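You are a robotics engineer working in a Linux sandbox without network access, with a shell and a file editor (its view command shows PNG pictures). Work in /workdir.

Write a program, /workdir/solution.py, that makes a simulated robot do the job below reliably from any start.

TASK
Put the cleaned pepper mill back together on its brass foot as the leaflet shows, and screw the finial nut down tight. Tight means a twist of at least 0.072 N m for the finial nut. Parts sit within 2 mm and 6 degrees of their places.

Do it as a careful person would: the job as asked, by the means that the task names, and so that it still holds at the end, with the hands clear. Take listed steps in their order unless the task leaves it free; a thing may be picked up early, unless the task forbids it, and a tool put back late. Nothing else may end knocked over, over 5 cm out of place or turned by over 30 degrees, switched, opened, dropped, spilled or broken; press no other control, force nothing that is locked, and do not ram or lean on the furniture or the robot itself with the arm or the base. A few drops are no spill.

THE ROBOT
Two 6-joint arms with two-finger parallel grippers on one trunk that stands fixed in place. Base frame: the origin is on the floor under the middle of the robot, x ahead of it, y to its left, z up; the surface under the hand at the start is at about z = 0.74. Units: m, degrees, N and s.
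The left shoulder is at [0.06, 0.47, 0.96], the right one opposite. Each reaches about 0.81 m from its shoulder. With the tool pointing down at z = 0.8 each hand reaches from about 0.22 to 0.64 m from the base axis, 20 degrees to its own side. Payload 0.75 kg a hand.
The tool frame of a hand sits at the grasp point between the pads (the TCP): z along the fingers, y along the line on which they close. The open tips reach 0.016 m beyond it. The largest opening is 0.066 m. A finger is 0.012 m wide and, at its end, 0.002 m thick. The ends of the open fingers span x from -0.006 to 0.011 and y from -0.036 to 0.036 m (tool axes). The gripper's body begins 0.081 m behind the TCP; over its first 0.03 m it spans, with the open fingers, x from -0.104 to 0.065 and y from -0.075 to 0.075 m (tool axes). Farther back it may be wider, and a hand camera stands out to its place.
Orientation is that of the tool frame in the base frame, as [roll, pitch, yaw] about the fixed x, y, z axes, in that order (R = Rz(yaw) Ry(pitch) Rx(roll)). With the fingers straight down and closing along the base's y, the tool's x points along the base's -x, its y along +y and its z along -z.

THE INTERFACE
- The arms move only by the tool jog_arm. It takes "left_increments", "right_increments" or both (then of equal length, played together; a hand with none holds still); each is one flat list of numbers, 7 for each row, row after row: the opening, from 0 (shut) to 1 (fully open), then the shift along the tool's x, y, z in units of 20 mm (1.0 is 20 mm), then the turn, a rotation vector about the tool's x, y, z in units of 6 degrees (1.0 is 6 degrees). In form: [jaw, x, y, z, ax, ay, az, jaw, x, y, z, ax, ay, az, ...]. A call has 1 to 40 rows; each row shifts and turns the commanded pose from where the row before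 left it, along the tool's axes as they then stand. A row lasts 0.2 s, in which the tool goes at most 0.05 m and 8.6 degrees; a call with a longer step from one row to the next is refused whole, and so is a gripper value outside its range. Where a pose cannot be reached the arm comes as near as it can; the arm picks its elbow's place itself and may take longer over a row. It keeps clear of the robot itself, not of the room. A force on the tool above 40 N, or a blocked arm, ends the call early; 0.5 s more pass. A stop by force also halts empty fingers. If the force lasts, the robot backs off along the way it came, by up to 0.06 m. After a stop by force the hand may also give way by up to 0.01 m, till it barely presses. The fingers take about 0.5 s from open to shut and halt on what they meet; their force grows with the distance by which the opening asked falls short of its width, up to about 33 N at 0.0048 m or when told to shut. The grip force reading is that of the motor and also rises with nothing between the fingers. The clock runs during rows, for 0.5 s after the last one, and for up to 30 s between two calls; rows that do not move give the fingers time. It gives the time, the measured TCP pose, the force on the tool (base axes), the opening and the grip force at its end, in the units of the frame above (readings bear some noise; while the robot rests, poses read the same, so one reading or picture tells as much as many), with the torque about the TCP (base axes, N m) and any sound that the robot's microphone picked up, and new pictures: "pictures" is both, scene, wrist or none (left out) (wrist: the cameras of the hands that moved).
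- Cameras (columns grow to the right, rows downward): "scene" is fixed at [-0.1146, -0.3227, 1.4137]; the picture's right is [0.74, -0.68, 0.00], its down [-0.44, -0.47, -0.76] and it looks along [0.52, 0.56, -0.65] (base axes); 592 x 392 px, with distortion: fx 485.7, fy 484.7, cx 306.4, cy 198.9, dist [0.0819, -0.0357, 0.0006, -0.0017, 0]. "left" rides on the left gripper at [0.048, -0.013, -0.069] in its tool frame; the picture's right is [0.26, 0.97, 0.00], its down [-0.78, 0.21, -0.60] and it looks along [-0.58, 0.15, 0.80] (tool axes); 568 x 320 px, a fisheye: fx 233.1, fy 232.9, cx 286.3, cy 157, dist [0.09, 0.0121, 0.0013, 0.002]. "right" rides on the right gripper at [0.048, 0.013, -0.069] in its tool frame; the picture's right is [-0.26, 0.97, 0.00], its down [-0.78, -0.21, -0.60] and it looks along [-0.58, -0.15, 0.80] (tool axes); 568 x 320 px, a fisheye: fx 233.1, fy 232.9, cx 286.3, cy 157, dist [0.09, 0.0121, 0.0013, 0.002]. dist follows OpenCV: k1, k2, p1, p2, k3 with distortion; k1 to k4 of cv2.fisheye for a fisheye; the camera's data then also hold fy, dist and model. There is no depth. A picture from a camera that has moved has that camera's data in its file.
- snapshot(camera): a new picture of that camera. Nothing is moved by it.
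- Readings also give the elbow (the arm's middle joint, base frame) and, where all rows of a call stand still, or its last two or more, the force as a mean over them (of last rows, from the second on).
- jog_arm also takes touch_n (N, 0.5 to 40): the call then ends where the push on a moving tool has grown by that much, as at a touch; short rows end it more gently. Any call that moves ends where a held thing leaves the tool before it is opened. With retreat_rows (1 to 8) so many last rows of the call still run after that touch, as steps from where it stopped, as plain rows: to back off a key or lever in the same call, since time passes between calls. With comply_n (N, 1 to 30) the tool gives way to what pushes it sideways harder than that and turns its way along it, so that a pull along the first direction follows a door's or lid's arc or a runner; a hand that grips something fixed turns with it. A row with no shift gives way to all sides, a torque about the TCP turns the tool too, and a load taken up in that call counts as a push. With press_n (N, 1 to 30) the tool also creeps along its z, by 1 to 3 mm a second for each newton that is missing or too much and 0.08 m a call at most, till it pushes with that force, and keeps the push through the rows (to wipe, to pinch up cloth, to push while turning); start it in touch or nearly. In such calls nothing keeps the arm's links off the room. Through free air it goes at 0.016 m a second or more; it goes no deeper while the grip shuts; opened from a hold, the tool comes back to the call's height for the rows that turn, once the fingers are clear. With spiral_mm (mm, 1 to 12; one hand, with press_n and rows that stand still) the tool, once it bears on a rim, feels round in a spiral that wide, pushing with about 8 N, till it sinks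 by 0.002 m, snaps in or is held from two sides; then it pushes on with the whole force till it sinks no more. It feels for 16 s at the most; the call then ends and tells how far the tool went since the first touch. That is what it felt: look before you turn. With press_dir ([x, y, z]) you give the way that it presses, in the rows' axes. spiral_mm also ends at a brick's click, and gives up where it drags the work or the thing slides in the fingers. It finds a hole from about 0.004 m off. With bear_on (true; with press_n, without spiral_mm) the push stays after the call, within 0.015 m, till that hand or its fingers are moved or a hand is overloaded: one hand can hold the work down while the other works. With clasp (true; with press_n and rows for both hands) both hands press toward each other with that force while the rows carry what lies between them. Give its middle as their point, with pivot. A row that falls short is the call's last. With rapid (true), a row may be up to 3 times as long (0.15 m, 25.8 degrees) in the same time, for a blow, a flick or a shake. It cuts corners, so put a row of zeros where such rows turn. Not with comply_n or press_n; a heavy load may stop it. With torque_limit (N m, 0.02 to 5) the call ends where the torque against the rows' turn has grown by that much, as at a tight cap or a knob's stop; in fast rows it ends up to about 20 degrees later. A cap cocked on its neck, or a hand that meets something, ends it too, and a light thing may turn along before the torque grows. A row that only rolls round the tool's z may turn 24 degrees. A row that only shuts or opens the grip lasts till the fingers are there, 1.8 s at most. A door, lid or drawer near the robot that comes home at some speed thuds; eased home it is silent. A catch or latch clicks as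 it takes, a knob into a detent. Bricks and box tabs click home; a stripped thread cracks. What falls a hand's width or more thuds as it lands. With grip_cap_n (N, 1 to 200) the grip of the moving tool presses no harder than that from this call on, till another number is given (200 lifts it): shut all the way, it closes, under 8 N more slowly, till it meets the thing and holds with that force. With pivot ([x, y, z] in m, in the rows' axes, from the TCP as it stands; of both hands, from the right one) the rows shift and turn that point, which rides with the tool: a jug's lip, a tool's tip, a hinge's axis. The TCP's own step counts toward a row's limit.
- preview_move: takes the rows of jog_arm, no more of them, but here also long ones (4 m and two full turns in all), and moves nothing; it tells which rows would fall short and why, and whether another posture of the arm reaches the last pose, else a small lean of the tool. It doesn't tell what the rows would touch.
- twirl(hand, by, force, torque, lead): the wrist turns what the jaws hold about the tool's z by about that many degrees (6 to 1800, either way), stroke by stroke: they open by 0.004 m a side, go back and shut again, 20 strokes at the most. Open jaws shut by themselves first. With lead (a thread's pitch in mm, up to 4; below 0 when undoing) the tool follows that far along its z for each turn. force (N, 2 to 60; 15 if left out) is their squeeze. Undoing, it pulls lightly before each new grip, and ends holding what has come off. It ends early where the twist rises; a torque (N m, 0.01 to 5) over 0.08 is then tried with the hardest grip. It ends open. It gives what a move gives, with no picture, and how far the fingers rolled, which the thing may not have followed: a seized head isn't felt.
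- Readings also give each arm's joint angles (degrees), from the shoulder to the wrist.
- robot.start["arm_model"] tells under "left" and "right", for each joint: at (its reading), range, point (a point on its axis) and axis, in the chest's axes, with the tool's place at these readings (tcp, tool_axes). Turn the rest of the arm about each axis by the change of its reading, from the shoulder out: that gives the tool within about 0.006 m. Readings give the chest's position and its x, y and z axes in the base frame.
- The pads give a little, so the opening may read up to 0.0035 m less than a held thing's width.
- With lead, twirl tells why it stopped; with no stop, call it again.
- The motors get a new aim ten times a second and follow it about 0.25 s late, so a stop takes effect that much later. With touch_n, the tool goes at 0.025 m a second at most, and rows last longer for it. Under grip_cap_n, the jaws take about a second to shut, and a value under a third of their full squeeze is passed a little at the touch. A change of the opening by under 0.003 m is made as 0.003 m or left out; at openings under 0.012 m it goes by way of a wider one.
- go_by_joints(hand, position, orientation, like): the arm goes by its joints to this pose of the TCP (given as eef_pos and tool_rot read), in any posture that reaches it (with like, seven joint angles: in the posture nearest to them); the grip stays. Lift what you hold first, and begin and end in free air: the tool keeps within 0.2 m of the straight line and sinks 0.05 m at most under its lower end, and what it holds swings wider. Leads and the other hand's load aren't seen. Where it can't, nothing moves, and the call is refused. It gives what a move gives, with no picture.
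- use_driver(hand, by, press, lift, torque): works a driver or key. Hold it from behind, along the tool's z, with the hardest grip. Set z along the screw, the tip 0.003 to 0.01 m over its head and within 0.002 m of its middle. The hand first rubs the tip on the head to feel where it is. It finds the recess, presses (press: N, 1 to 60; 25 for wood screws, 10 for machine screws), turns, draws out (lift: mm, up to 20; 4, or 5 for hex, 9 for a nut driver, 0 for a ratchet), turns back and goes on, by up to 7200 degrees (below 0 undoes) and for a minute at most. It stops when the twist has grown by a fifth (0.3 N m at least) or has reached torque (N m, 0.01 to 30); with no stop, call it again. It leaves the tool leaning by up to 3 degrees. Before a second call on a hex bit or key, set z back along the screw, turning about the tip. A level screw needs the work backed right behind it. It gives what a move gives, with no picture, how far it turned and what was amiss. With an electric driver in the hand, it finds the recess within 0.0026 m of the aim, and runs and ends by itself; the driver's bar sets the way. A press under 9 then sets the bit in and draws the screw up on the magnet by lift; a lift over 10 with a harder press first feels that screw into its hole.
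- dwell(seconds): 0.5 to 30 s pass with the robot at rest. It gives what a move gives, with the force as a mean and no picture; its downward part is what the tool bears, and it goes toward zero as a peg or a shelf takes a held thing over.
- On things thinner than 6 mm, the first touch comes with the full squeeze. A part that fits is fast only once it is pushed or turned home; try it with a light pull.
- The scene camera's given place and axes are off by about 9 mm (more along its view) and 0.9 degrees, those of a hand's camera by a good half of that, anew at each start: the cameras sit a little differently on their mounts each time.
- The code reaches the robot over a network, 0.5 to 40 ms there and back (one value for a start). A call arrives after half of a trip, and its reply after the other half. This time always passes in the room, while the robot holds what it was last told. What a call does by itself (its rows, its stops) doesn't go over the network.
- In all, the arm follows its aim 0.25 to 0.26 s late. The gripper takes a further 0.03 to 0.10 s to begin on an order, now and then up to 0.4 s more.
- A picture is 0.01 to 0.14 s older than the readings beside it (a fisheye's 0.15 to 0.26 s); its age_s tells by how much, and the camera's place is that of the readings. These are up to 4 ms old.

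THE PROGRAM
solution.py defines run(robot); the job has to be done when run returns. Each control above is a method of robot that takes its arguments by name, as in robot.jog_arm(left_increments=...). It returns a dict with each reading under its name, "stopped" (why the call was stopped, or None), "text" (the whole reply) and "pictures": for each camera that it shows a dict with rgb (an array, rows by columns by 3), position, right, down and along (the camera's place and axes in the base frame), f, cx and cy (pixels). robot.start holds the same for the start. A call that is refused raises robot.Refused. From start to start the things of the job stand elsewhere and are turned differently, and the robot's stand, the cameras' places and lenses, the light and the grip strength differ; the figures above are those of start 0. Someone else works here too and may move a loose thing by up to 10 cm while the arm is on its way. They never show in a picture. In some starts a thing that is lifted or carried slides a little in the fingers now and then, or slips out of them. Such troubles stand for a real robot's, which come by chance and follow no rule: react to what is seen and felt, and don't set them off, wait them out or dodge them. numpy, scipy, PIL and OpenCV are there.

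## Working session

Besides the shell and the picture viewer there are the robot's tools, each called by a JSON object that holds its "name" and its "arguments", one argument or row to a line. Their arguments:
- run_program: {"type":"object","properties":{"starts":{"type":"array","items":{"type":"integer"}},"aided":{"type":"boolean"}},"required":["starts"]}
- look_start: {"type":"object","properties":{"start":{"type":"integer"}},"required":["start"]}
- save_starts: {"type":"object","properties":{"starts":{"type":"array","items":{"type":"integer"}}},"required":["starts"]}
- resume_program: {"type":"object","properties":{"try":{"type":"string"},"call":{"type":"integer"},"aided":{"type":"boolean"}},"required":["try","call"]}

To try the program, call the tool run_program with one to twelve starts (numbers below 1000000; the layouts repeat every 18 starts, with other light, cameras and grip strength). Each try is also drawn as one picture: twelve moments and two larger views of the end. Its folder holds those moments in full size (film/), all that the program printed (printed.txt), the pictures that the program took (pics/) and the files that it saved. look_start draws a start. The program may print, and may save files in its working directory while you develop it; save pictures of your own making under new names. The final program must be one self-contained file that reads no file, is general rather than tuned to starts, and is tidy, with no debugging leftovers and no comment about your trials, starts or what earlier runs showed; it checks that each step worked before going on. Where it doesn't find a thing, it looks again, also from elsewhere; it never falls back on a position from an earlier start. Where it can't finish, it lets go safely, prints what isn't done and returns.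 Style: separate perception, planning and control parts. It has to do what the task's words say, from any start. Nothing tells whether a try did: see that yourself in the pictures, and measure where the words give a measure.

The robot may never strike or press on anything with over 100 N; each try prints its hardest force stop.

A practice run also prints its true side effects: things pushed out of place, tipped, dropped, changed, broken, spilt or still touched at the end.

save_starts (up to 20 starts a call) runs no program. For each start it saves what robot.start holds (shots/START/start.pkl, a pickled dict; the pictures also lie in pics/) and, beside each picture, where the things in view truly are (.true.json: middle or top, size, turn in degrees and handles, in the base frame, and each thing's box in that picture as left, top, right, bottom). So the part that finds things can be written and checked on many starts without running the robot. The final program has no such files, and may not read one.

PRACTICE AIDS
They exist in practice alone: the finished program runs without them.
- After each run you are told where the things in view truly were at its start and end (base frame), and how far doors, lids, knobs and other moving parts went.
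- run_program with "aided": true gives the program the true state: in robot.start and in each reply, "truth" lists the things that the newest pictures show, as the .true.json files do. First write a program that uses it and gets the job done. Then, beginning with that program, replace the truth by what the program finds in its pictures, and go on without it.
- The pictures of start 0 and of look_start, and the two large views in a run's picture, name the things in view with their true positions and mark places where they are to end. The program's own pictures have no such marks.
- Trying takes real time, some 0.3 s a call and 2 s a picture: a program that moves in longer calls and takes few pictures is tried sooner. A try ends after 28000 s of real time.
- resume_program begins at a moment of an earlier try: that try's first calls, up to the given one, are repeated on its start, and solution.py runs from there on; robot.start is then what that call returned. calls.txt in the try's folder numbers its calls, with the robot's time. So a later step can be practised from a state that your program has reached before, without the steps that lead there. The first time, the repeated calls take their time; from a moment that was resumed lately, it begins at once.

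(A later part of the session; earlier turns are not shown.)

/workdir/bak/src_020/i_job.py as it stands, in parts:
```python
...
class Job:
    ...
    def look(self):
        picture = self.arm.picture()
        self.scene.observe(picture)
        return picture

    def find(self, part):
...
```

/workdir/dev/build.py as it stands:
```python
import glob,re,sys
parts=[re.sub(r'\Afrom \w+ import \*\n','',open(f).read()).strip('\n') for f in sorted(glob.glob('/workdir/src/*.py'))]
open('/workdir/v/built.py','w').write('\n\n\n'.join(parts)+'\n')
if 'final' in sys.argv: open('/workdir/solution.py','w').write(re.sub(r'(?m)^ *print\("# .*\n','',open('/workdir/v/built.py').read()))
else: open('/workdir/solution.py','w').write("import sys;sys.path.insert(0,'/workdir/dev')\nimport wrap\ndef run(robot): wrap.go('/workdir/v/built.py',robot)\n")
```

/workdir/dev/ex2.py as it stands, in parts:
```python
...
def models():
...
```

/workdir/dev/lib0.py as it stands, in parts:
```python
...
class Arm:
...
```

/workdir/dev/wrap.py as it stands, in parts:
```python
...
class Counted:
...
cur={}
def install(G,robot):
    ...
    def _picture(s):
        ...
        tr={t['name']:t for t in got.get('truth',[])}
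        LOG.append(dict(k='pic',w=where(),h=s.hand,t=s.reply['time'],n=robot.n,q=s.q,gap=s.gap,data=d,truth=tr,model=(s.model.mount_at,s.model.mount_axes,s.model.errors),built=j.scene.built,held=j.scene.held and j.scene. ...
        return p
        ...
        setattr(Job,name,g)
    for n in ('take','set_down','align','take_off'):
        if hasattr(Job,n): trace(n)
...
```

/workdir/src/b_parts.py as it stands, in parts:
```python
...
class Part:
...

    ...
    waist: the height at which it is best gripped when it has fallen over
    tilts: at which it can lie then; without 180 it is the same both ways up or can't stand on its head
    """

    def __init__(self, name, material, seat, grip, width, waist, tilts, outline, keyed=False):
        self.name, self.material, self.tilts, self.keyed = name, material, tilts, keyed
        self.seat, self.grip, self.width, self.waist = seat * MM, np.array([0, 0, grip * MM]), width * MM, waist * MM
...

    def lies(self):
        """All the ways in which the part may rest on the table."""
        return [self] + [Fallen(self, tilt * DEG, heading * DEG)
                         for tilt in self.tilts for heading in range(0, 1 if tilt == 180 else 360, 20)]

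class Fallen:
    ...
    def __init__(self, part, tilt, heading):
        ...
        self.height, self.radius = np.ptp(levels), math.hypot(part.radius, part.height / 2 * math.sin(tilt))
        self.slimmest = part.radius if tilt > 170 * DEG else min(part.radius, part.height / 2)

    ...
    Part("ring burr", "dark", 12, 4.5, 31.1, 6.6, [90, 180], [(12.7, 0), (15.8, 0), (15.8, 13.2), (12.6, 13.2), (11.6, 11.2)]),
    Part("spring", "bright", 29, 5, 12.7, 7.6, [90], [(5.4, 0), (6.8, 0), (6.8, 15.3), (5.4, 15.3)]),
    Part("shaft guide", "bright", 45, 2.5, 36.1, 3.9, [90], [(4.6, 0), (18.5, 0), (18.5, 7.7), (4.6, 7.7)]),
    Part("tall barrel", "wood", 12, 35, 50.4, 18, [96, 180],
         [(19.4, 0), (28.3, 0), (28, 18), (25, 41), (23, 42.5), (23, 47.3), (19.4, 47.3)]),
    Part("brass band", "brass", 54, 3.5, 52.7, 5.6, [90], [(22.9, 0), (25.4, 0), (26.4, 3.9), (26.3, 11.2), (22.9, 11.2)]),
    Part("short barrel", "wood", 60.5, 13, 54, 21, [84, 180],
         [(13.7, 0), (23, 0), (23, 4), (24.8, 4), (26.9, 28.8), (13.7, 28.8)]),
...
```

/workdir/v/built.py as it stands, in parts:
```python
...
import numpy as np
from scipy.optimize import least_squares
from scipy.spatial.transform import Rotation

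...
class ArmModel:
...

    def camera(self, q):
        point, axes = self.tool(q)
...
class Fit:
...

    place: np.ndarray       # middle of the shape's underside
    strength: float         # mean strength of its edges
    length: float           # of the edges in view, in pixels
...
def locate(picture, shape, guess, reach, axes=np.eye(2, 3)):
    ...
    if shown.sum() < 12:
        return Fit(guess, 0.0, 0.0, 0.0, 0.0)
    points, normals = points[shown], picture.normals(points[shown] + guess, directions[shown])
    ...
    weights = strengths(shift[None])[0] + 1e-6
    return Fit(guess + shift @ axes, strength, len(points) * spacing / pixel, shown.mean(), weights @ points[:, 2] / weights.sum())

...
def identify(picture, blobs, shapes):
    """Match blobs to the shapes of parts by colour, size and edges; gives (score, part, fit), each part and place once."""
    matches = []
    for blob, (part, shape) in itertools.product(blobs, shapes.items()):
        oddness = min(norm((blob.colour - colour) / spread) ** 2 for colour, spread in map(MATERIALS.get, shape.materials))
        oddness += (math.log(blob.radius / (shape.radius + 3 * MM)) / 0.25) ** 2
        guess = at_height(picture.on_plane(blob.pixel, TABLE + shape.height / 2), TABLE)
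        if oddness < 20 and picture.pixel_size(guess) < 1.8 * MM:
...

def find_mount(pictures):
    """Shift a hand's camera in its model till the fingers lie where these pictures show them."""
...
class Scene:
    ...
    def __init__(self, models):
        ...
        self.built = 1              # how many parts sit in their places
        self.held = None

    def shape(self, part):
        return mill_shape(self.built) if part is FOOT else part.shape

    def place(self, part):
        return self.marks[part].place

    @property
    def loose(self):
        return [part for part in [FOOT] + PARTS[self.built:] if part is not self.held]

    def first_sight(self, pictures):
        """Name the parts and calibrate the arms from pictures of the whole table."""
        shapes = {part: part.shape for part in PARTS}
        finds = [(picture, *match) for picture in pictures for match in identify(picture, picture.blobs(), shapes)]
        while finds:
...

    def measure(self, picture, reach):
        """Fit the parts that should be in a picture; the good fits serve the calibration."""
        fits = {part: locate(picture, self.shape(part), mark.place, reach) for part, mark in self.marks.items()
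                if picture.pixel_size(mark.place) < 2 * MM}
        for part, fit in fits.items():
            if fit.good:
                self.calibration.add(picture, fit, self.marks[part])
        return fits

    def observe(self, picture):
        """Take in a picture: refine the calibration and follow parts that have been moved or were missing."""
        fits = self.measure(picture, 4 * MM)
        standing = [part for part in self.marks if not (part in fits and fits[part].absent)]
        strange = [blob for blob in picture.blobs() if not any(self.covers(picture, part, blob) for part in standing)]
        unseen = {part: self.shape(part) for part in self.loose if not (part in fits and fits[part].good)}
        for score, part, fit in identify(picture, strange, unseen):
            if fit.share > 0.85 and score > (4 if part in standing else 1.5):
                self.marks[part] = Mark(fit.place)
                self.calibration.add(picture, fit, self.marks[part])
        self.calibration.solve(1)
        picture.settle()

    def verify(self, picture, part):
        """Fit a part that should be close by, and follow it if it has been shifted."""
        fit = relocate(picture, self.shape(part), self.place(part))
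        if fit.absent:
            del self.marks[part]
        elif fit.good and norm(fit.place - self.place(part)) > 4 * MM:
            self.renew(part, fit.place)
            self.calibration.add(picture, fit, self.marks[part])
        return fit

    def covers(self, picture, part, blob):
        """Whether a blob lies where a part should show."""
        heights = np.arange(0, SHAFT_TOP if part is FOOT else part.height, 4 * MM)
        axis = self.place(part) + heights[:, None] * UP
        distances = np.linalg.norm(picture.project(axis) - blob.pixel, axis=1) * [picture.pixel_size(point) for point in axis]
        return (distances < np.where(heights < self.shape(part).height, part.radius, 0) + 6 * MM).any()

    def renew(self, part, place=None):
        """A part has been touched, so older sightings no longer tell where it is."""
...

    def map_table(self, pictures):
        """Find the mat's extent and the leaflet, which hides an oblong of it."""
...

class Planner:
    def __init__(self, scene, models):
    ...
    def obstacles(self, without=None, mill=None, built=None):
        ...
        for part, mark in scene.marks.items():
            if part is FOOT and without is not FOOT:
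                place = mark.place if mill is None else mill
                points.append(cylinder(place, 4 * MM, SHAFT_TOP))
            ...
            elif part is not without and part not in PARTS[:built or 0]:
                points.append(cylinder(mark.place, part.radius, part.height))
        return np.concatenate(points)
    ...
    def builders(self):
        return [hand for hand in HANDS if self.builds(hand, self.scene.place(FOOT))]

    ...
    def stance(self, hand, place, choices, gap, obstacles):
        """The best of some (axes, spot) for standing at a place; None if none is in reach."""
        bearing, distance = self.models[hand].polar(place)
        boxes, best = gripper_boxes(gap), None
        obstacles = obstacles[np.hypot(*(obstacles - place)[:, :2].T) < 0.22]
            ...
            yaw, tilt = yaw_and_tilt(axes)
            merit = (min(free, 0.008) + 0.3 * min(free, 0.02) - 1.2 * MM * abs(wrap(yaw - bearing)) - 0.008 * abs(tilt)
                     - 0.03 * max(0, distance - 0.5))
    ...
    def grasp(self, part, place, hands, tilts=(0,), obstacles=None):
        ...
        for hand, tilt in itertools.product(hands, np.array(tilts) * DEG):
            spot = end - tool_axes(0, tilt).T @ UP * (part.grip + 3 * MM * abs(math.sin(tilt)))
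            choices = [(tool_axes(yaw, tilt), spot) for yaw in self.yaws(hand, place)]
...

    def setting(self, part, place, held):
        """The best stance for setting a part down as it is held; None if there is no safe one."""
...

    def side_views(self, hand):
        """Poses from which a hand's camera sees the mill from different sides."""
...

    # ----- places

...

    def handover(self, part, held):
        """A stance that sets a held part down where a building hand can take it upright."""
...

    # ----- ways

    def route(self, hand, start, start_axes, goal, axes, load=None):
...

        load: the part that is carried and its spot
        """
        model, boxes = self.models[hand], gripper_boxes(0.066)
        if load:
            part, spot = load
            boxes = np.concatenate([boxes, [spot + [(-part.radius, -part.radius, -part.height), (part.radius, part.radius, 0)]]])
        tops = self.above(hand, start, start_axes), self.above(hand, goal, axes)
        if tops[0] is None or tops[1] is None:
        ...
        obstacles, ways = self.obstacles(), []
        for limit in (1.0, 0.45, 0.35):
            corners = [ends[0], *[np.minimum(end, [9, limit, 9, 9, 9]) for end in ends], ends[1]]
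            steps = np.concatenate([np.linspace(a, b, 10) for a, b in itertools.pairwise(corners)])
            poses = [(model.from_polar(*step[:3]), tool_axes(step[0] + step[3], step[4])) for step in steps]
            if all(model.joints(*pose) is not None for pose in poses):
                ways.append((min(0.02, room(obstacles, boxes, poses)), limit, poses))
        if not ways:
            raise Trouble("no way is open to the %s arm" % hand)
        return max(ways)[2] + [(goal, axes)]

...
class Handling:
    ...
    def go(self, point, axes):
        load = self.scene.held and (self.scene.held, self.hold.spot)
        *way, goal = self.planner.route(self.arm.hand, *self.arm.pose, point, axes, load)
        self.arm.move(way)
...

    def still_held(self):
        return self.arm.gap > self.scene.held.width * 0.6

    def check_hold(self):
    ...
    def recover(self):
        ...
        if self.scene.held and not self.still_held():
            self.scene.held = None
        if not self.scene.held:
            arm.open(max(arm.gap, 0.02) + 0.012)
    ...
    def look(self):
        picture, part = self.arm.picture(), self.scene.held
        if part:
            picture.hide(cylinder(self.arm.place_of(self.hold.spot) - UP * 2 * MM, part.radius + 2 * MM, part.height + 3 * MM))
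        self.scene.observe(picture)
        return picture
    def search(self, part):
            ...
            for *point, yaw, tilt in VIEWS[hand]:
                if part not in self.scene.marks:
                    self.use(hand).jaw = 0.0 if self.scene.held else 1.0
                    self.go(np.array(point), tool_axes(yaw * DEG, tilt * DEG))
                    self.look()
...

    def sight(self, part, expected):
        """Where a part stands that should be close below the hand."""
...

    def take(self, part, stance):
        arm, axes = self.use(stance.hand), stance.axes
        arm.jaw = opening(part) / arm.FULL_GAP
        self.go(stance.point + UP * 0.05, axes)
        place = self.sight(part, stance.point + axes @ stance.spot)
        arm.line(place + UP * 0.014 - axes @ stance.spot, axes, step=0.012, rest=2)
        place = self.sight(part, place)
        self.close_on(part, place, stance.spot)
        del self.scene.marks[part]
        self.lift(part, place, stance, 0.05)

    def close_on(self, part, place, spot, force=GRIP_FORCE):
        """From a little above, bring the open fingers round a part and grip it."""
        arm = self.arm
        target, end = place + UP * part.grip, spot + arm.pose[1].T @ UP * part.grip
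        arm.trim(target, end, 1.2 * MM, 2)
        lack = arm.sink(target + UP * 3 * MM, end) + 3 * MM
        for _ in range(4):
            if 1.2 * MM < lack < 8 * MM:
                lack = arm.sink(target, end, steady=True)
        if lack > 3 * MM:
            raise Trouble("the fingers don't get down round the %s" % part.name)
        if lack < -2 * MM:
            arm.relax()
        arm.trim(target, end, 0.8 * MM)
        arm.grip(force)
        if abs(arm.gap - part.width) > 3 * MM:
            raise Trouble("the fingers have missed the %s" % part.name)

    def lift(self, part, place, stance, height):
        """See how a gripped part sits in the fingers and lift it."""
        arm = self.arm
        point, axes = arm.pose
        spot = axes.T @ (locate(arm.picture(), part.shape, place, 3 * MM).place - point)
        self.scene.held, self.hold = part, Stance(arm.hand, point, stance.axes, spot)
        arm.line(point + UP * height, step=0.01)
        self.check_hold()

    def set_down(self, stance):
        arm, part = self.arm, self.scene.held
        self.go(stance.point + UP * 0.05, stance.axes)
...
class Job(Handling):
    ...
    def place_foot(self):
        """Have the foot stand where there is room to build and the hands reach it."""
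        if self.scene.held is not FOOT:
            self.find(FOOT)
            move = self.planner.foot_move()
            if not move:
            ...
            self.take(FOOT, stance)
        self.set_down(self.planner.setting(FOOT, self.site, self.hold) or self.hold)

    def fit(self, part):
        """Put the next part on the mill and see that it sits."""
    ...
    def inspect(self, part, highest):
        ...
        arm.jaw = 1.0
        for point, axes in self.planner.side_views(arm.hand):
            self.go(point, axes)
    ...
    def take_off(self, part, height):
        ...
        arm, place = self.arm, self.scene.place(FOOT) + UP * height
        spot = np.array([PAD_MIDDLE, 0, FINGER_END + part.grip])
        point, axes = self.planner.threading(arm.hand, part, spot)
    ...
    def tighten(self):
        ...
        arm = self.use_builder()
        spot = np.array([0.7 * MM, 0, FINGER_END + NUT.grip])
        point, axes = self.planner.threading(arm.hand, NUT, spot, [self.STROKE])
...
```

View /workdir/v/a.png

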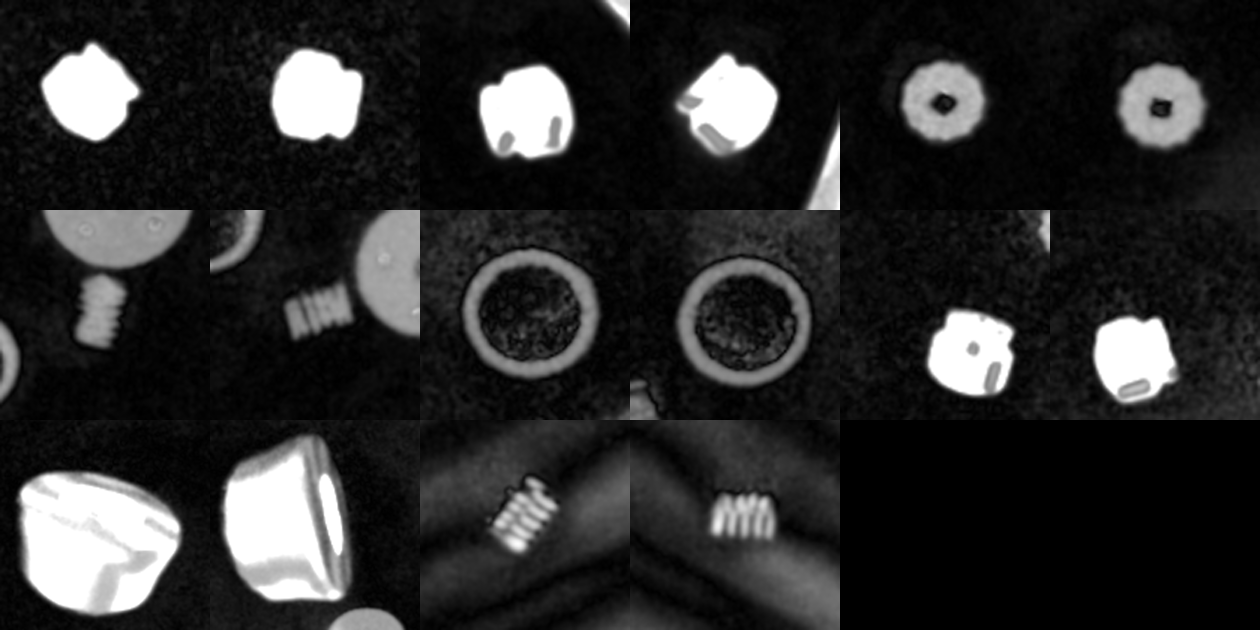

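```bash
cd /workdir; python - <<'E'
def sub(path,old,new,count=1):
    s=open(path).read(); assert old in s,(path,old); open(path,'w').write(s.replace(old,new,count))
def cut(path,a,b,new):
    s=open(path).read();i=s.index(a);j=s.index(b,i) if b else len(s);open(path,'w').write(s[:i]+new+s[j:])

# ---- parts
p='src/b_parts.py'
sub(p,'''    tilts: at which it can lie then; without 180 it is the same both ways up or can't stand on its head
''','''    tilts: at which it can lie then
    keyed: its hole is square like the shaft
    two_sided: it is the same both ways up
''')
sub(p,'''outline, keyed=False):
        self.name, self.material, self.tilts, self.keyed = name, material, tilts, keyed''','''outline, keyed=False, two_sided=False):
        self.name, self.material, self.tilts, self.keyed, self.two_sided = name, material, tilts, keyed, two_sided''')
sub(p,'''        return [self] + [Fallen(self, tilt * DEG, heading * DEG)
                         for tilt in self.tilts for heading in range(0, 1 if tilt == 180 else 360, 20)]''',
'''        headings = range(0, 180 if self.two_sided else 360, 15)
        return [self] + [Fallen(self, tilt * DEG, heading * DEG) for tilt in self.tilts for heading in (headings if tilt < 180 else [0])]''')
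sub(p,'(5.4, 15.3)]),','(5.4, 15.3)], two_sided=True),')
sub(p,'(4.6, 7.7)]),','(4.6, 7.7)], two_sided=True),')
sub(p,'5.6, [90], [(22.9, 0), (25.4, 0), (26.4, 3.9), (26.3, 11.2), (22.9, 11.2)]),','5.6, [90],\n         [(22.9, 0), (25.4, 0), (26.4, 3.9), (26.3, 11.2), (22.9, 11.2)], two_sided=True),')
sub(p,'''        self.slimmest = part.radius if tilt > 170 * DEG else''','''        self.inverted = tilt > 170 * DEG
        self.slimmest = part.radius if self.inverted else''')

# ---- geometry
p='src/a_geometry.py'
sub(p,'''    def camera(self, q):''','''    def forearm(self, q):
        """Points along the forearm."""
        point, axes = self.tool(q)
        direction = (rot_z(-q[0]) @ rot_y(q[1] + q[2]))[:, 2]
        return point - WRIST_TO_TCP * axes[:, 2] - np.outer(np.linspace(0, FOREARM, 11), direction)

    def camera(self, q):''')
sub(p,'from scipy.optimize import least_squares\n','from scipy.spatial.distance import cdist\n')

# ---- measure
p='src/d_measure.py'
sub(p,'''    place: np.ndarray       # middle of the shape's underside
''','''    shape: object
    place: np.ndarray       # middle of the shape's underside
''')
sub(p,'return Fit(guess, 0.0','return Fit(shape, guess, 0.0')
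sub(p,'''    return Fit(guess + shift @ axes, strength, len(points) * spacing / pixel, shown.mean(), weights @ points[:, 2] / weights.sum())''',
'''    height = weights @ points[:, 2] / weights.sum()
    return Fit(shape, guess + shift @ axes, strength, len(points) * spacing / pixel, shown.mean(), height)''')
sub(p,'''    """Match blobs to the shapes of parts by''','''    """Match blobs to pairs of a part and a shape by''')
sub(p,'itertools.product(blobs, shapes.items())','itertools.product(blobs, shapes)')
sub(p,'''        oddness += (math.log(blob.radius / (shape.radius + 3 * MM)) / 0.25) ** 2
''','''        oddness += (math.log(blob.radius / np.clip(blob.radius, shape.slimmest + 3 * MM, shape.radius + 3 * MM)) / 0.25) ** 2
''')
sub(p,'''def find_mount(''','''def find_lie(pictures, part, guess):
    """The way in which a part lies near a guess, as several pictures show it: gives the part or a Fallen, and its fit."""
    def rate(body):
        fits = [locate(picture, body.shape, guess, 8 * MM) for picture in pictures]
        return np.mean([fit.strength for fit in fits]), body, fits[0]
    return max(map(rate, part.lies()), key=lambda rating: rating[0])[1:]


def find_mount(''')

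# ---- scene
p='src/f_scene.py'
sub(p,'''        self.held = None

    def shape(self, part):
        return mill_shape(self.built) if part is FOOT else part.shape
''','''        self.held = None
        self.fallen = {}            # how the parts lie that aren't upright
        self.unsure = set()         # parts that may have fallen and haven't been looked at closely since

    def body(self, part):
        return self.fallen.get(part, part)

    def shape(self, part):
        return mill_shape(self.built) if self.body(part) is FOOT else self.body(part).shape

    def shapes(self, part):
        """The shapes in which a part may turn up."""
        if part in self.unsure and (part is not FOOT or self.built == 1):
            return [body.shape for body in part.lies()]
        return [self.shape(part)]
''')
sub(p,'shapes = {part: part.shape for part in PARTS}','shapes = [(part, part.shape) for part in PARTS]')
cut(p,'    def measure(','    def map_table(','''    def measure(self, picture, reach):
        """Fit the parts that should be in a picture; the good fits serve the calibration."""
        fits = {part: locate(picture, self.shape(part), mark.place, reach) for part, mark in self.marks.items()
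                if picture.pixel_size(mark.place) < 2 * MM}
        for part, fit in fits.items():
            self.learn(picture, part, fit)
        return fits

    def learn(self, picture, part, fit):
        if fit.good and part not in self.unsure and part not in self.fallen:
            self.calibration.add(picture, fit, self.marks[part])

    def observe(self, picture):
        """Take in a picture: refine the calibration and follow parts that have been moved or were missing."""
        fits = self.measure(picture, 4 * MM)
        standing = [part for part in self.marks if not (part in fits and fits[part].absent)]
        strange = [blob for blob in picture.blobs() if not any(self.covers(picture, part, blob) for part in standing)]
        unseen = [part for part in self.loose if not (part in fits and fits[part].good)]
        for score, part, fit in identify(picture, strange, [(part, shape) for part in unseen for shape in self.shapes(part)]):
            if fit.share > 0.85 and score > (4 if part in standing else 1.5):
                self.renew(part, fit.place, fit.shape)
                self.learn(picture, part, fit)
        self.calibration.solve(1)
        picture.settle()

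    def verify(self, picture, part):
        """Fit a part that should be close by, and follow it if it has been shifted."""
        fit = relocate(picture, self.shape(part), self.place(part))
        if fit.absent:
            self.lose(part)
        elif fit.good and norm(fit.place - self.place(part)) > 4 * MM:
            self.renew(part, fit.place, fit.shape)
            self.learn(picture, part, fit)
        return fit

    def judge(self, pictures, part):
        """Settle how a part lies from pictures of it."""
        for picture in pictures:
            picture.settle()
        body, fit = find_lie(pictures, part, self.place(part))
        if fit.absent:
            self.lose(part)
            raise Trouble("the %s is not where it seemed to be" % part.name)
        self.renew(part, fit.place, body)
        self.unsure.discard(part)

    def covers(self, picture, part, blob):
        """Whether a blob lies where a part should show."""
        shape = self.shape(part)
        heights = np.arange(0, SHAFT_TOP if self.body(part) is FOOT else shape.height, 4 * MM)
        axis = self.place(part) + heights[:, None] * UP
        distances = np.linalg.norm(picture.project(axis) - blob.pixel, axis=1) * [picture.pixel_size(point) for point in axis]
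        return (distances < np.where(heights < shape.height, shape.radius, 0) + 6 * MM).any()

    def renew(self, part, place=None, shape=None):
        """A part has been touched or moved, so older sightings no longer tell where it is."""
        self.marks[part] = Mark(at_height(self.place(part) if place is None else place, TABLE))
        self.fallen.pop(part, None)
        if isinstance(shape, Fallen):
            self.fallen[part] = shape

    def lose(self, part):
        """A part is nowhere that is known, and may lie any way."""
        self.marks.pop(part, None)
        self.fallen.pop(part, None)
        self.unsure.add(part)

''')

# ---- planning
p='src/g_planning.py'
sub(p,'''class Planner:''','''def headroom(point, axes):
    """How far the gripper's body is above the table."""
    return point[2] + (GRIPPER_BOXES * axes[2]).min(1).sum(1).min() - TABLE


def upright_tilt(fallen, axes):
    """The tilt at which a tool holds a part upright that it has taken, with these axes, as it lay."""
    x, _, z = axes.T @ fallen.axes[:, 2]
    return wrap(math.atan2(-x, -z), math.pi if fallen.part.two_sided else 2 * math.pi)


class Planner:''')
sub(p,'''            if part is FOOT and without is not FOOT:
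''','''            body = scene.body(part)
            if body is FOOT and without is not FOOT:
''')
sub(p,'''points.append(cylinder(mark.place, part.radius, part.height))''','''points.append(cylinder(mark.place, body.radius, body.height))''')
cut(p,'        bearing, distance = self.models[hand].polar(place)\n        boxes, best','            merit = (','''        model, boxes, best = self.models[hand], gripper_boxes(gap), None
        bearing, distance = model.polar(place)
        apart = np.hypot(*(obstacles - place)[:, :2].T)
        for axes, spot in choices:
            way = self.way_up(hand, place - axes @ spot, axes)
            if way is None:
                continue
            points = [*np.linspace(way[0], way[1], 3), *np.linspace(way[1], way[2], 5)[1:]]
            yaw, tilt = yaw_and_tilt(axes)
            free = room(obstacles[apart < 0.22 + 0.1 * abs(tilt)], boxes, [(point, axes) for point in points])
            if abs(tilt) > 31 * DEG:
                free = min(free, headroom(way[0], axes), cdist(model.forearm(model.joints(way[0], axes)), obstacles).min() - 0.04)
''')
sub(p,'''(part.grip + 3 * MM * abs(math.sin(tilt)))''','''(part.grip[2] + 3 * MM * abs(math.sin(tilt)))''')
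sub(p,'''    def setting(self''','''    def fallen_grasp(self, fallen):
        """A stance for taking a fallen part across its waist, leaning so that the hand can then turn it upright."""
        place, obstacles, stances = self.scene.place(fallen.part), self.obstacles(without=fallen.part), []
        for hand, tilt in itertools.product(HANDS, np.array([-35, -25, -12, 0, 12, 25, 35, 45]) * DEG):
            depth = np.clip((fallen.grip[2] - 1.5 * MM - 5 * MM * abs(math.sin(tilt))) / math.cos(tilt), 2 * MM, 10 * MM)
            for yaw in self.yaws(hand, place)[::2] if fallen.inverted else fallen.heading + np.array([0, math.pi]):
                axes = tool_axes(yaw, tilt)
                spot = np.array([PAD_MIDDLE, 0, FINGER_END - depth]) - axes.T @ fallen.grip
                stance = self.stance(hand, place, [(axes, spot)], opening(fallen), obstacles)
                if stance and stance.room > 3 * MM:
                    stances.append(replace(stance, merit=stance.merit - 0.03 * abs(upright_tilt(fallen, axes) - 10 * DEG)))
        if not stances:
            raise Trouble("no hand can get at the %s as it lies" % fallen.name)
        return max(stances, key=lambda stance: stance.merit)

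    def righting(self, fallen, held):
        """A stance that lets a fallen part go as near to upright as the hand can turn it, and as low as it can."""
        part, upright, waist = fallen.part, upright_tilt(fallen, held.axes), held.spot + held.axes.T @ fallen.grip
        options = []
        for tilt in {np.clip(upright, -limit, limit) for limit in np.arange(30, 76, 5) * DEG}:
            axes, level = tool_axes(0, tilt), Fallen(part, abs(upright - tilt), 0).grip[2]
            drop = max(0, 0.012 - headroom(UP * (TABLE + level) - axes @ waist, axes))
            options.append((abs(upright - tilt) / DEG + 0.5 * drop / MM, tilt, waist - axes.T @ UP * (level + drop)))
        obstacles = self.obstacles(without=part)
        for _, tilt, spot in sorted(options, key=lambda option: option[0]):
            for place in self.roomy_places(part, [held.hand], held.point, 0.1)[:25]:
                choices = [(tool_axes(yaw, tilt), spot) for yaw in self.yaws(held.hand, place)]
                stance = self.stance(held.hand, place, choices, opening(fallen), obstacles)
                if stance and stance.room > 0.01:
                    return stance
        raise Trouble("there is no room to stand the %s up" % part.name)

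    def setting(self''')
cut(p,'    def side_views(','    # ----- places','''    def views(self, hand, place, aside, height):
        """Up to three poses, so far aside of a place and above it, from which a hand's camera sees it from different sides."""
        bearing, obstacles, poses = self.models[hand].polar(place)[0], self.obstacles(), []
        for turn in (0, 110, -110, 55, -55, 160, -160):
            stance = self.stance(hand, place, [(tool_axes(bearing + turn * DEG), np.array([-aside, 0, height]))], 0.066, obstacles)
            if stance and stance.room > 0.012:
                poses.append((stance.point, stance.axes))
        return poses[:3]

''')
cut(p,'    def handover(','    # ----- ways','''    def roomy_places(self, part, hands, near, enough):
        """Open places for a part, first those with `enough` room that lie well within the reach of one of the hands."""
        places, apart = self.open_places(part)

        def merit(index):
            distance = min(self.models[hand].polar(places[index])[1] for hand in hands)
            return (min(apart[index], self.scene.margin(places[index]), enough) - 0.3 * max(0, distance - 0.48, 0.3 - distance)
                    - 0.02 * norm(places[index] - near))

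        return places[sorted(np.flatnonzero(apart > 0.015), key=merit, reverse=True)]

    def handover(self, part, held):
        """A stance that sets a held part down where a building hand can take it upright."""
        builders = self.builders() or HANDS
        for place in self.roomy_places(part, builders, held.point, 0.04):
            setting = self.models[held.hand].polar(place)[1] < 0.56 and self.setting(part, place, held)
            again = setting and self.grasp(part, place, builders)
            if again and again.room > 6 * MM:
                return setting
        raise Trouble("there is no room for the %s" % part.name)

''')
sub(p,'''        return [hand for hand in HANDS if self.builds(hand, self.scene.place(FOOT))]''','''        return [hand for hand in HANDS if FOOT in self.scene.marks and self.builds(hand, self.scene.place(FOOT))]''')
sub(p,'''        load: the part that is carried and its spot
''','''        load: corners of a box round what is carried, in tool axes
''')
sub(p,'''        if load:
            part, spot = load
            boxes = np.concatenate([boxes, [spot + [(-part.radius, -part.radius, -part.height), (part.radius, part.radius, 0)]]])
''','''        if load is not None:
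            boxes = np.concatenate([boxes, [load]])
''')
sub(p,'''        for limit in (1.0, 0.45, 0.35):
            corners = [ends[0], *[np.minimum(end, [9, limit, 9, 9, 9]) for end in ends], ends[1]]
''','''        for tilted, limit in [(1, 1.0), (1, 0.45), (1, 0.35), (0, 0.42)]:
            corners = [ends[0], *[np.minimum(end, [9, limit, 9, 9, 9]) * [1, 1, 1, 1, tilted] for end in ends], ends[1]]
''')
sub(p,'''poses)), limit, poses))''','''poses)), tilted, limit, poses))''')
sub(p,'max(ways)[2]','max(ways)[-1]')

# ---- handling
p='src/i_handling.py'
sub(p,'''        load = self.scene.held and (self.scene.held, self.hold.spot)
''','''        load = self.scene.held and np.array([self.load().min(0), self.load().max(0)])
''')
sub(p,'''    def still_held(self):
        return self.arm.gap > self.scene.held.width * 0.6
''','''    def load(self):
        """Points round the held part, in tool axes."""
        body = self.scene.body(self.scene.held)
        return self.hold.spot + cylinder(-UP * 2 * MM, body.radius + 2 * MM, body.height + 3 * MM) @ self.hold.axes

    def still_held(self):
        return self.arm.gap > self.scene.body(self.scene.held).width * 0.6
''')
sub(p,'''            self.scene.held = None
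        if not self.scene.held:''','''            self.scene.lose(self.scene.held)
            self.scene.held = None
        if not self.scene.held:''')
sub(p,'''        picture, part = self.arm.picture(), self.scene.held
        if part:
            picture.hide(cylinder(self.arm.place_of(self.hold.spot) - UP * 2 * MM, part.radius + 2 * MM, part.height + 3 * MM))
''','''        picture = self.arm.picture()
        if self.scene.held:
            picture.hide(picture.from_tool(self.load()))
''')
sub(p,'''                if part not in self.scene.marks:
''','''                if part not in self.scene.marks:
                    self.scene.lose(part)
''')
sub(p,'''    def sight(self''','''    def examine(self, part):
        """Look closely at how a part lies that may have fallen."""
        place, height = self.scene.place(part), FINGER_END + 0.03 + max(2 * part.radius, part.height)
        views = {hand: self.planner.views(hand, place, 0.045, height) for hand in HANDS}
        hand = max(HANDS, key=lambda hand: (len(views[hand]), self.arms[hand] is self.arm))
        if not views[hand]:
            raise Trouble("no hand gets near the %s" % part.name)
        self.use(hand).jaw = 1.0
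        pictures = []
        for point, axes in views[hand]:
            self.go(point, axes)
            pictures.append(self.look())
        self.scene.judge(pictures, part)

    def sight(self''')
cut(p,'    def take(',None,'''    def take(self, part, stance):
        arm, axes, body = self.use(stance.hand), stance.axes, self.scene.body(part)
        arm.jaw = opening(body) / arm.FULL_GAP
        self.go(stance.point + UP * 0.05, axes)
        place = self.sight(part, stance.point + axes @ stance.spot)
        arm.line(place + UP * 0.014 - axes @ stance.spot, axes, step=0.012, rest=2)
        place = self.sight(part, place)
        self.scene.unsure.add(part)
        self.close_on(body, place, stance.spot)
        self.scene.unsure.discard(part)
        del self.scene.marks[part]
        self.lift(part, place, stance, 0.05)

    def close_on(self, body, place, spot, force=GRIP_FORCE):
        """From a little above, bring the open fingers round a part and grip it."""
        arm = self.arm
        target, end = place + body.grip, spot + arm.pose[1].T @ body.grip
        arm.trim(target, end, 1.2 * MM, 2)
        lack = arm.sink(target + UP * 3 * MM, end) + 3 * MM
        for _ in range(4):
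            if 1.2 * MM < lack < 8 * MM:
                lack = arm.sink(target, end, steady=True)
        if lack > 3 * MM:
            raise Trouble("the fingers don't get down round the %s" % body.name)
        if lack < -2 * MM:
            arm.relax()
        arm.trim(target, end, 0.8 * MM)
        arm.grip(force)
        if abs(arm.gap - body.width) > (3 if body in PARTS else 5) * MM:
            raise Trouble("the fingers have missed the %s" % body.name)

    def lift(self, part, place, stance, height):
        """See how a gripped part sits in the fingers and lift it."""
        arm = self.arm
        point, axes = arm.pose
        spot = axes.T @ (locate(arm.picture(), self.scene.body(part).shape, place, 3 * MM).place - point)
        self.scene.held, self.hold = part, Stance(arm.hand, point, stance.axes, spot)
        arm.line(point + UP * height, step=0.01)
        self.check_hold()

    def set_down(self, stance):
        arm, part = self.arm, self.scene.held
        body = self.scene.body(part)
        self.go(stance.point + UP * 0.05, stance.axes)
        arm.line(stance.point + UP * 0.01, stance.axes, step=0.012)
        arm.sink(at_height(arm.place_of(stance.spot), TABLE - 3 * MM), stance.spot)
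        self.check_hold()
        self.scene.renew(part, arm.place_of(stance.spot))
        if body is not part:
            self.scene.unsure.add(part)
        self.let_go(body)
        arm.line(arm.pose[0] + UP * 0.05, step=0.012, rest=2)
        self.look()

    def let_go(self, body):
        self.scene.held = None
        self.arm.relax()
        self.arm.open(opening(body))

    def stand_up(self, part):
        """See to it that a part stands upright at a known place, unless it is held upright."""
        scene = self.scene
        for _ in range(6):
            if not scene.held:
                self.find(part)
                if part in scene.unsure:
                    self.examine(part)
            if part not in scene.fallen:
                return
            if not scene.held:
                self.take(part, self.planner.fallen_grasp(scene.fallen[part]))
            self.set_down(self.planner.righting(scene.fallen[part], self.hold))
        raise Trouble("the %s doesn't stay upright" % part.name)

    def fetch(self, part):
        """Get a part, upright, into a hand that can put it on the mill."""
        scene, planner = self.scene, self.planner
        for _ in range(4):
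            self.stand_up(part)
            if not scene.held:
                self.take(part, planner.grasp(part, scene.place(part), planner.builders()) or planner.any_grasp(part))
            if self.hold.hand in planner.builders() and abs(yaw_and_tilt(self.hold.axes)[1]) < 5 * DEG:
                return
            self.set_down(planner.handover(part, self.hold))
        raise Trouble("no building hand gets the %s" % part.name)
''')

# ---- job
p='src/j_job.py'
sub(p,'''        if self.scene.held is not FOOT:
            self.find(FOOT)
            move''','''        if self.scene.built == 1:
            self.stand_up(FOOT)
        if not self.scene.held:
            move''')
sub(p,'''        self.set_down(self.planner.setting(FOOT, self.site, self.hold) or self.hold)
''','''        self.set_down(self.planner.setting(FOOT, self.site, self.hold) or self.hold)
        self.sight(FOOT, self.scene.place(FOOT))
''')
sub(p,'self.planner.side_views(arm.hand)','self.planner.views(arm.hand, scene.place(FOOT), 0.1, 0.17)')
sub(p,'FINGER_END + part.grip])','FINGER_END + part.grip[2]])')
sub(p,'FINGER_END + NUT.grip])','FINGER_END + NUT.grip[2]])')
sub('dev/wrap.py',"for n in ('take','set_down','align','take_off'):","for n in ('take','set_down','align','take_off','examine'):")
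sub('dev/wrap.py',"marks={p.name:m.place for p,m in j.scene.marks.items()}","marks={p.name:m.place for p,m in j.scene.marks.items()},fallen={p.name:(f.tilt,f.heading) for p,f in j.scene.fallen.items()},note=cur.get('note')")
E
cat > dev/r3.py <<'E'
"""topple parts with the righting machinery, then examine them (and stand them up again)"""
import numpy as np,wrap
def main(G,robot,plan=None):
    globals().update({k:v for k,v in G.items() if not k.startswith('__') and k!='print'})
    job=Job(robot);job.survey();S=job.scene;PL=job.planner
    rng=np.random.default_rng(int(S.place(FOOT)[0]*1e6))
    def truth(part):
        job.arm.picture();return wrap.cur['log'][-1]['truth'].get(part.name)
    def release(part,waist,upright,tilt,hand):
        ax=tool_axes(0,tilt);level=Fallen(part,abs(upright-tilt),0).grip[2]
        drop=max(0,0.012-headroom(UP*(TABLE+level)-ax@waist,ax));spot=waist-ax.T@UP*(level+drop)
        for place in PL.roomy_places(part,[hand],job.hold.point,0.1)[:40]:
            yaws=rng.permutation(PL.yaws(hand,place))[:4]
            st=PL.stance(hand,place,[(tool_axes(y,tilt),spot) for y in yaws],0.066,PL.obstacles(part))
            if st and st.room>0.01:
                job.set_down(st);S.unsure.add(part);return yaw_and_tilt(st.axes)[0]+math.pi
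        raise Trouble('no release')
    def exam(part,heading):
        t=truth(part)
        if t: S.renew(part,np.array(t['centre'])+(0 if part is not FOOT else -0.058*np.array([math.cos(heading),math.sin(heading),0])*(t['tilt']>10)))
        wrap.cur['note']=(part.name,len(wrap.cur['log']),heading)
        try: job.examine(part)
        finally: wrap.cur['note']=None
        t=truth(part);b=S.body(part)
        out.append('%s %s>%s'%(part.name[:7],t and t['tilt'],'up' if b is part else '%d/%d'%(round(b.tilt/DEG),round(wrap(b.heading-heading)/DEG))))
        return t
    out=[]
    for part in [PARTS[i] for i in rng.permutation(len(PARTS))[:plan or 6]]:
        try:
            sts=[s for s in (PL.grasp(part,S.place(part),HANDS,(t,)) for t in (-30,-20,-10,0)) if s]
            if not sts: continue
            job.take(part,sts[0]);t0=yaw_and_tilt(sts[0].axes)[1]
            waist=job.hold.spot+job.hold.axes.T@UP*part.waist
            heading=release(part,waist,t0,min(t0+(95 if part.height>15 else 105)*DEG,75*DEG),sts[0].hand)
            t=exam(part,heading)
            if t and 60<t['tilt']<120 and 180 in part.tilts and rng.random()<0.5 and part in S.fallen:
                f=S.fallen[part]=Fallen(part,part.tilts[0]*DEG,heading)
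                ax=tool_axes(heading+math.pi,-25*DEG);spot=np.array([PAD_MIDDLE,0,FINGER_END-5*MM])-ax.T@f.grip
                st=PL.stance(job.arm.hand,S.place(part),[(ax,spot)],opening(f),PL.obstacles(part))
                if st and st.room>0.004:
                    job.take(part,st);up=upright_tilt(f,ax)
                    heading=release(part,job.hold.spot+ax.T@f.grip,up,up+175*DEG,st.hand);exam(part,heading)
        except Trouble as e:
            out.append('%s: %s'%(part.name[:7],str(e)[:40]));job.recover()
            if S.held: job.let_go(S.held)
    print('; '.join(out))
E
cat > dev/exp.py <<'E'
import sys
open('/workdir/solution.py','w').write(f"import sys;sys.path.insert(0,'/workdir/dev')\nimport wrap,{sys.argv[1]}\ndef run(robot): wrap.go('/workdir/v/built.py',robot,{sys.argv[1]}.main)\n")
E
python dev/build.py; python dev/exp.py r3; python -c "
import sys;sys.path.insert(0,'v');import built"; cat dev/z3.py | head -40
```

```text
"""planning on the true layouts"""
from sv import *
from j_job import *
def scene(s):
    W=world(s);M={h:ArmModel(h,*NOM[h]) for h in HANDS};S=Scene(M);L=W['pepper mill leaflet']['centre']
    S.leaflet=np.array([L[0]-0.096,L[1]]);S.marks={p:Mark(at_height(W[p.name]['centre'],TABLE)) for p in PARTS}
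    x0=L[0]-0.45+(0 if s not in(5,) else 0)
    S.margin=lambda p:min(p[0]-max(0.155,L[0]-0.45),S.leaflet[0]-p[0] if abs(p[1]-L[1])<0.23 else 1,p[1]+0.2,0.5-p[1],0.7-p[0])
    return S,Planner(S,M)
TL=(0,10,-10,20,-20,30,-30)
def d(st): return '%s%d/%d r%.0f'%(st.hand[0],*np.degrees(yaw_and_tilt(st.axes)).round(),st.room*1e3)
if __name__=='__main__':
  for s in map(int,sys.argv[1:]):
    S,P=scene(s);t=time.time();here=S.place(FOOT);mv=P.foot_move();out=[]
    if mv: out.append('foot %s %s->%s'%(d(mv[0]),here[:2],mv[1][:2]));S.renew(FOOT,mv[1])
    out.append(''.join(h[0] for h in P.builders()))
    for part in PARTS[1:]:
        st=P.grasp(part,S.place(part),P.builders())
        if not st:
            st=P.grasp(part,S.place(part),HANDS,TL)
            if not st: out.append('**%s NONE**'%part.name)
            else:
                del S.marks[part];se=P.handover(part,st);out.append('[%s %s -> %s]'%(part.name,d(st),se and (d(se),se.point[:2])))
        else: out.append(d(st))
        S.marks.pop(part,None);S.built+=1
    print(s,'%.0fs'%(time.time()-t),*out)
```

```bash
cd /workdir/dev; cat > c9.py <<'E'
from z3 import *
rng=np.random.default_rng(0)
for s in map(int,sys.argv[1:]):
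    out=[];t=time.time()
    for i in rng.permutation(11)[:5]:
        S,P=scene(s);part=PARTS[i]
        if i:
            mv=P.foot_move()
            if mv: S.renew(FOOT,mv[1])
        for q in PARTS[1:i]: del S.marks[q]
        S.built=max(i,1)
        L=part.lies()[1:];tilt=rng.choice(part.tilts);f=Fallen(part,tilt*DEG,rng.uniform(-3.14,3.14));S.renew(part,None,f)
        try:
            v=max(len(P.views(h,S.place(part),0.045,FINGER_END+0.03+max(2*part.radius,part.height))) for h in HANDS)
            st=P.fallen_grasp(f);del S.marks[part];r=P.righting(f,st)
            load=st.spot+cylinder(-UP*2*MM,f.radius+2*MM,f.height+3*MM)@st.axes
            P.route(st.hand,st.point+UP*0.05,st.axes,r.point+UP*0.05,r.axes,np.array([load.min(0),load.max(0)]))
            left=abs(upright_tilt(f,st.axes)-yaw_and_tilt(r.axes)[1]);w=r.point+r.axes@(st.spot+st.axes.T@f.grip)
            out.append('%s@%d v%d %s>%s left %d drop %d'%(part.name[:6],tilt,v,d(st),d(r),left/DEG,(w[2]-TABLE-Fallen(part,left,0).grip[2])*1e3))
        except Trouble as e: out.append('%s@%d %s'%(part.name[:6],tilt,e))
    print(s,'%.0fs'%(time.time()-t),' | '.join(out))
E
python c9.py 0 1 5 7 9 13
```

```text
0 2s shaft @90 v3 l-97/-35 r26>l-72/55 r12 left 0 drop 23 | brass @90 v3 r16/-35 r20>r39/55 r12 left 0 drop 21 | short @180 v3 l-154/-35 r23>l-88/75 r12 left 70 drop 24 | ring b@90 v3 l1/45 r16>l-117/-40 r12 left 5 drop 7 | mill f@103 v3 l129/-12 r29>l-73/75 r39 left 15 drop 0
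1 2s tall b@96 v3 l10/45 r23>l67/-45 r12 left 6 drop 8 | shaft @90 v3 l45/-25 r15>l-48/65 r11 left 0 drop 37 | finial@85 v3 l53/-35 r23>l-44/50 r12 left 0 drop 6 | mill f@103 no hand can get at the mill foot as it lies | drive @180 v3 l94/-35 r20>l-125/75 r12 left 70 drop 35
5 2s cone b@100 v2 l80/-12 r9>l-76/75 r12 left 13 drop 46 | ring b@180 v3 l117/-35 r20>l-71/75 r12 left 70 drop 36 | tall b@180 v3 l99/-35 r26>l-38/75 r12 left 70 drop 22 | drive @180 v3 l50/-35 r19>l-86/75 r12 left 70 drop 35 | mill f@103 no hand can get at the mill foot as it lies
7 2s drive @139 v3 r120/12 r3>r27/75 r12 left 75 drop 35 | short @84 v3 r103/-35 r37>r28/49 r15 left 0 drop 0 | mill f@103 v3 r-94/-35 r9>r77/68 r21 left 0 drop 0 | tall b@180 v3 l-53/-35 r40>l-73/75 r12 left 70 drop 22 | finial@147 v3 l-59/0 r11>l-61/75 r12 left 72 drop 41
9 2s short @84 v3 r-108/-35 r37>r28/49 r15 left 0 drop 0 | finial@147 v3 l29/-35 r23>l-92/75 r12 left 37 drop 38 | ring b@90 v3 r-72/-35 r8>r65/55 r12 left 0 drop 20 | tall b@180 v3 l-48/-35 r33>l-41/75 r12 left 70 drop 22 | mill f@103 no hand can get at the mill foot as it lies
13 3s ring b@90 v2 r-27/-35 r20>r41/55 r12 left 0 drop 20 | tall b@96 v3 l43/-35 r20>l11/61 r12 left 0 drop 17 | brass @90 v3 l178/-35 r22>l-71/55 r12 left 0 drop 21 | cone b@180 v3 l-112/-35 r9>l-38/75 r12 left 70 drop 42 | finial@147 v3 l93/-35 r22>l-73/75 r12 left 37 drop 38
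```

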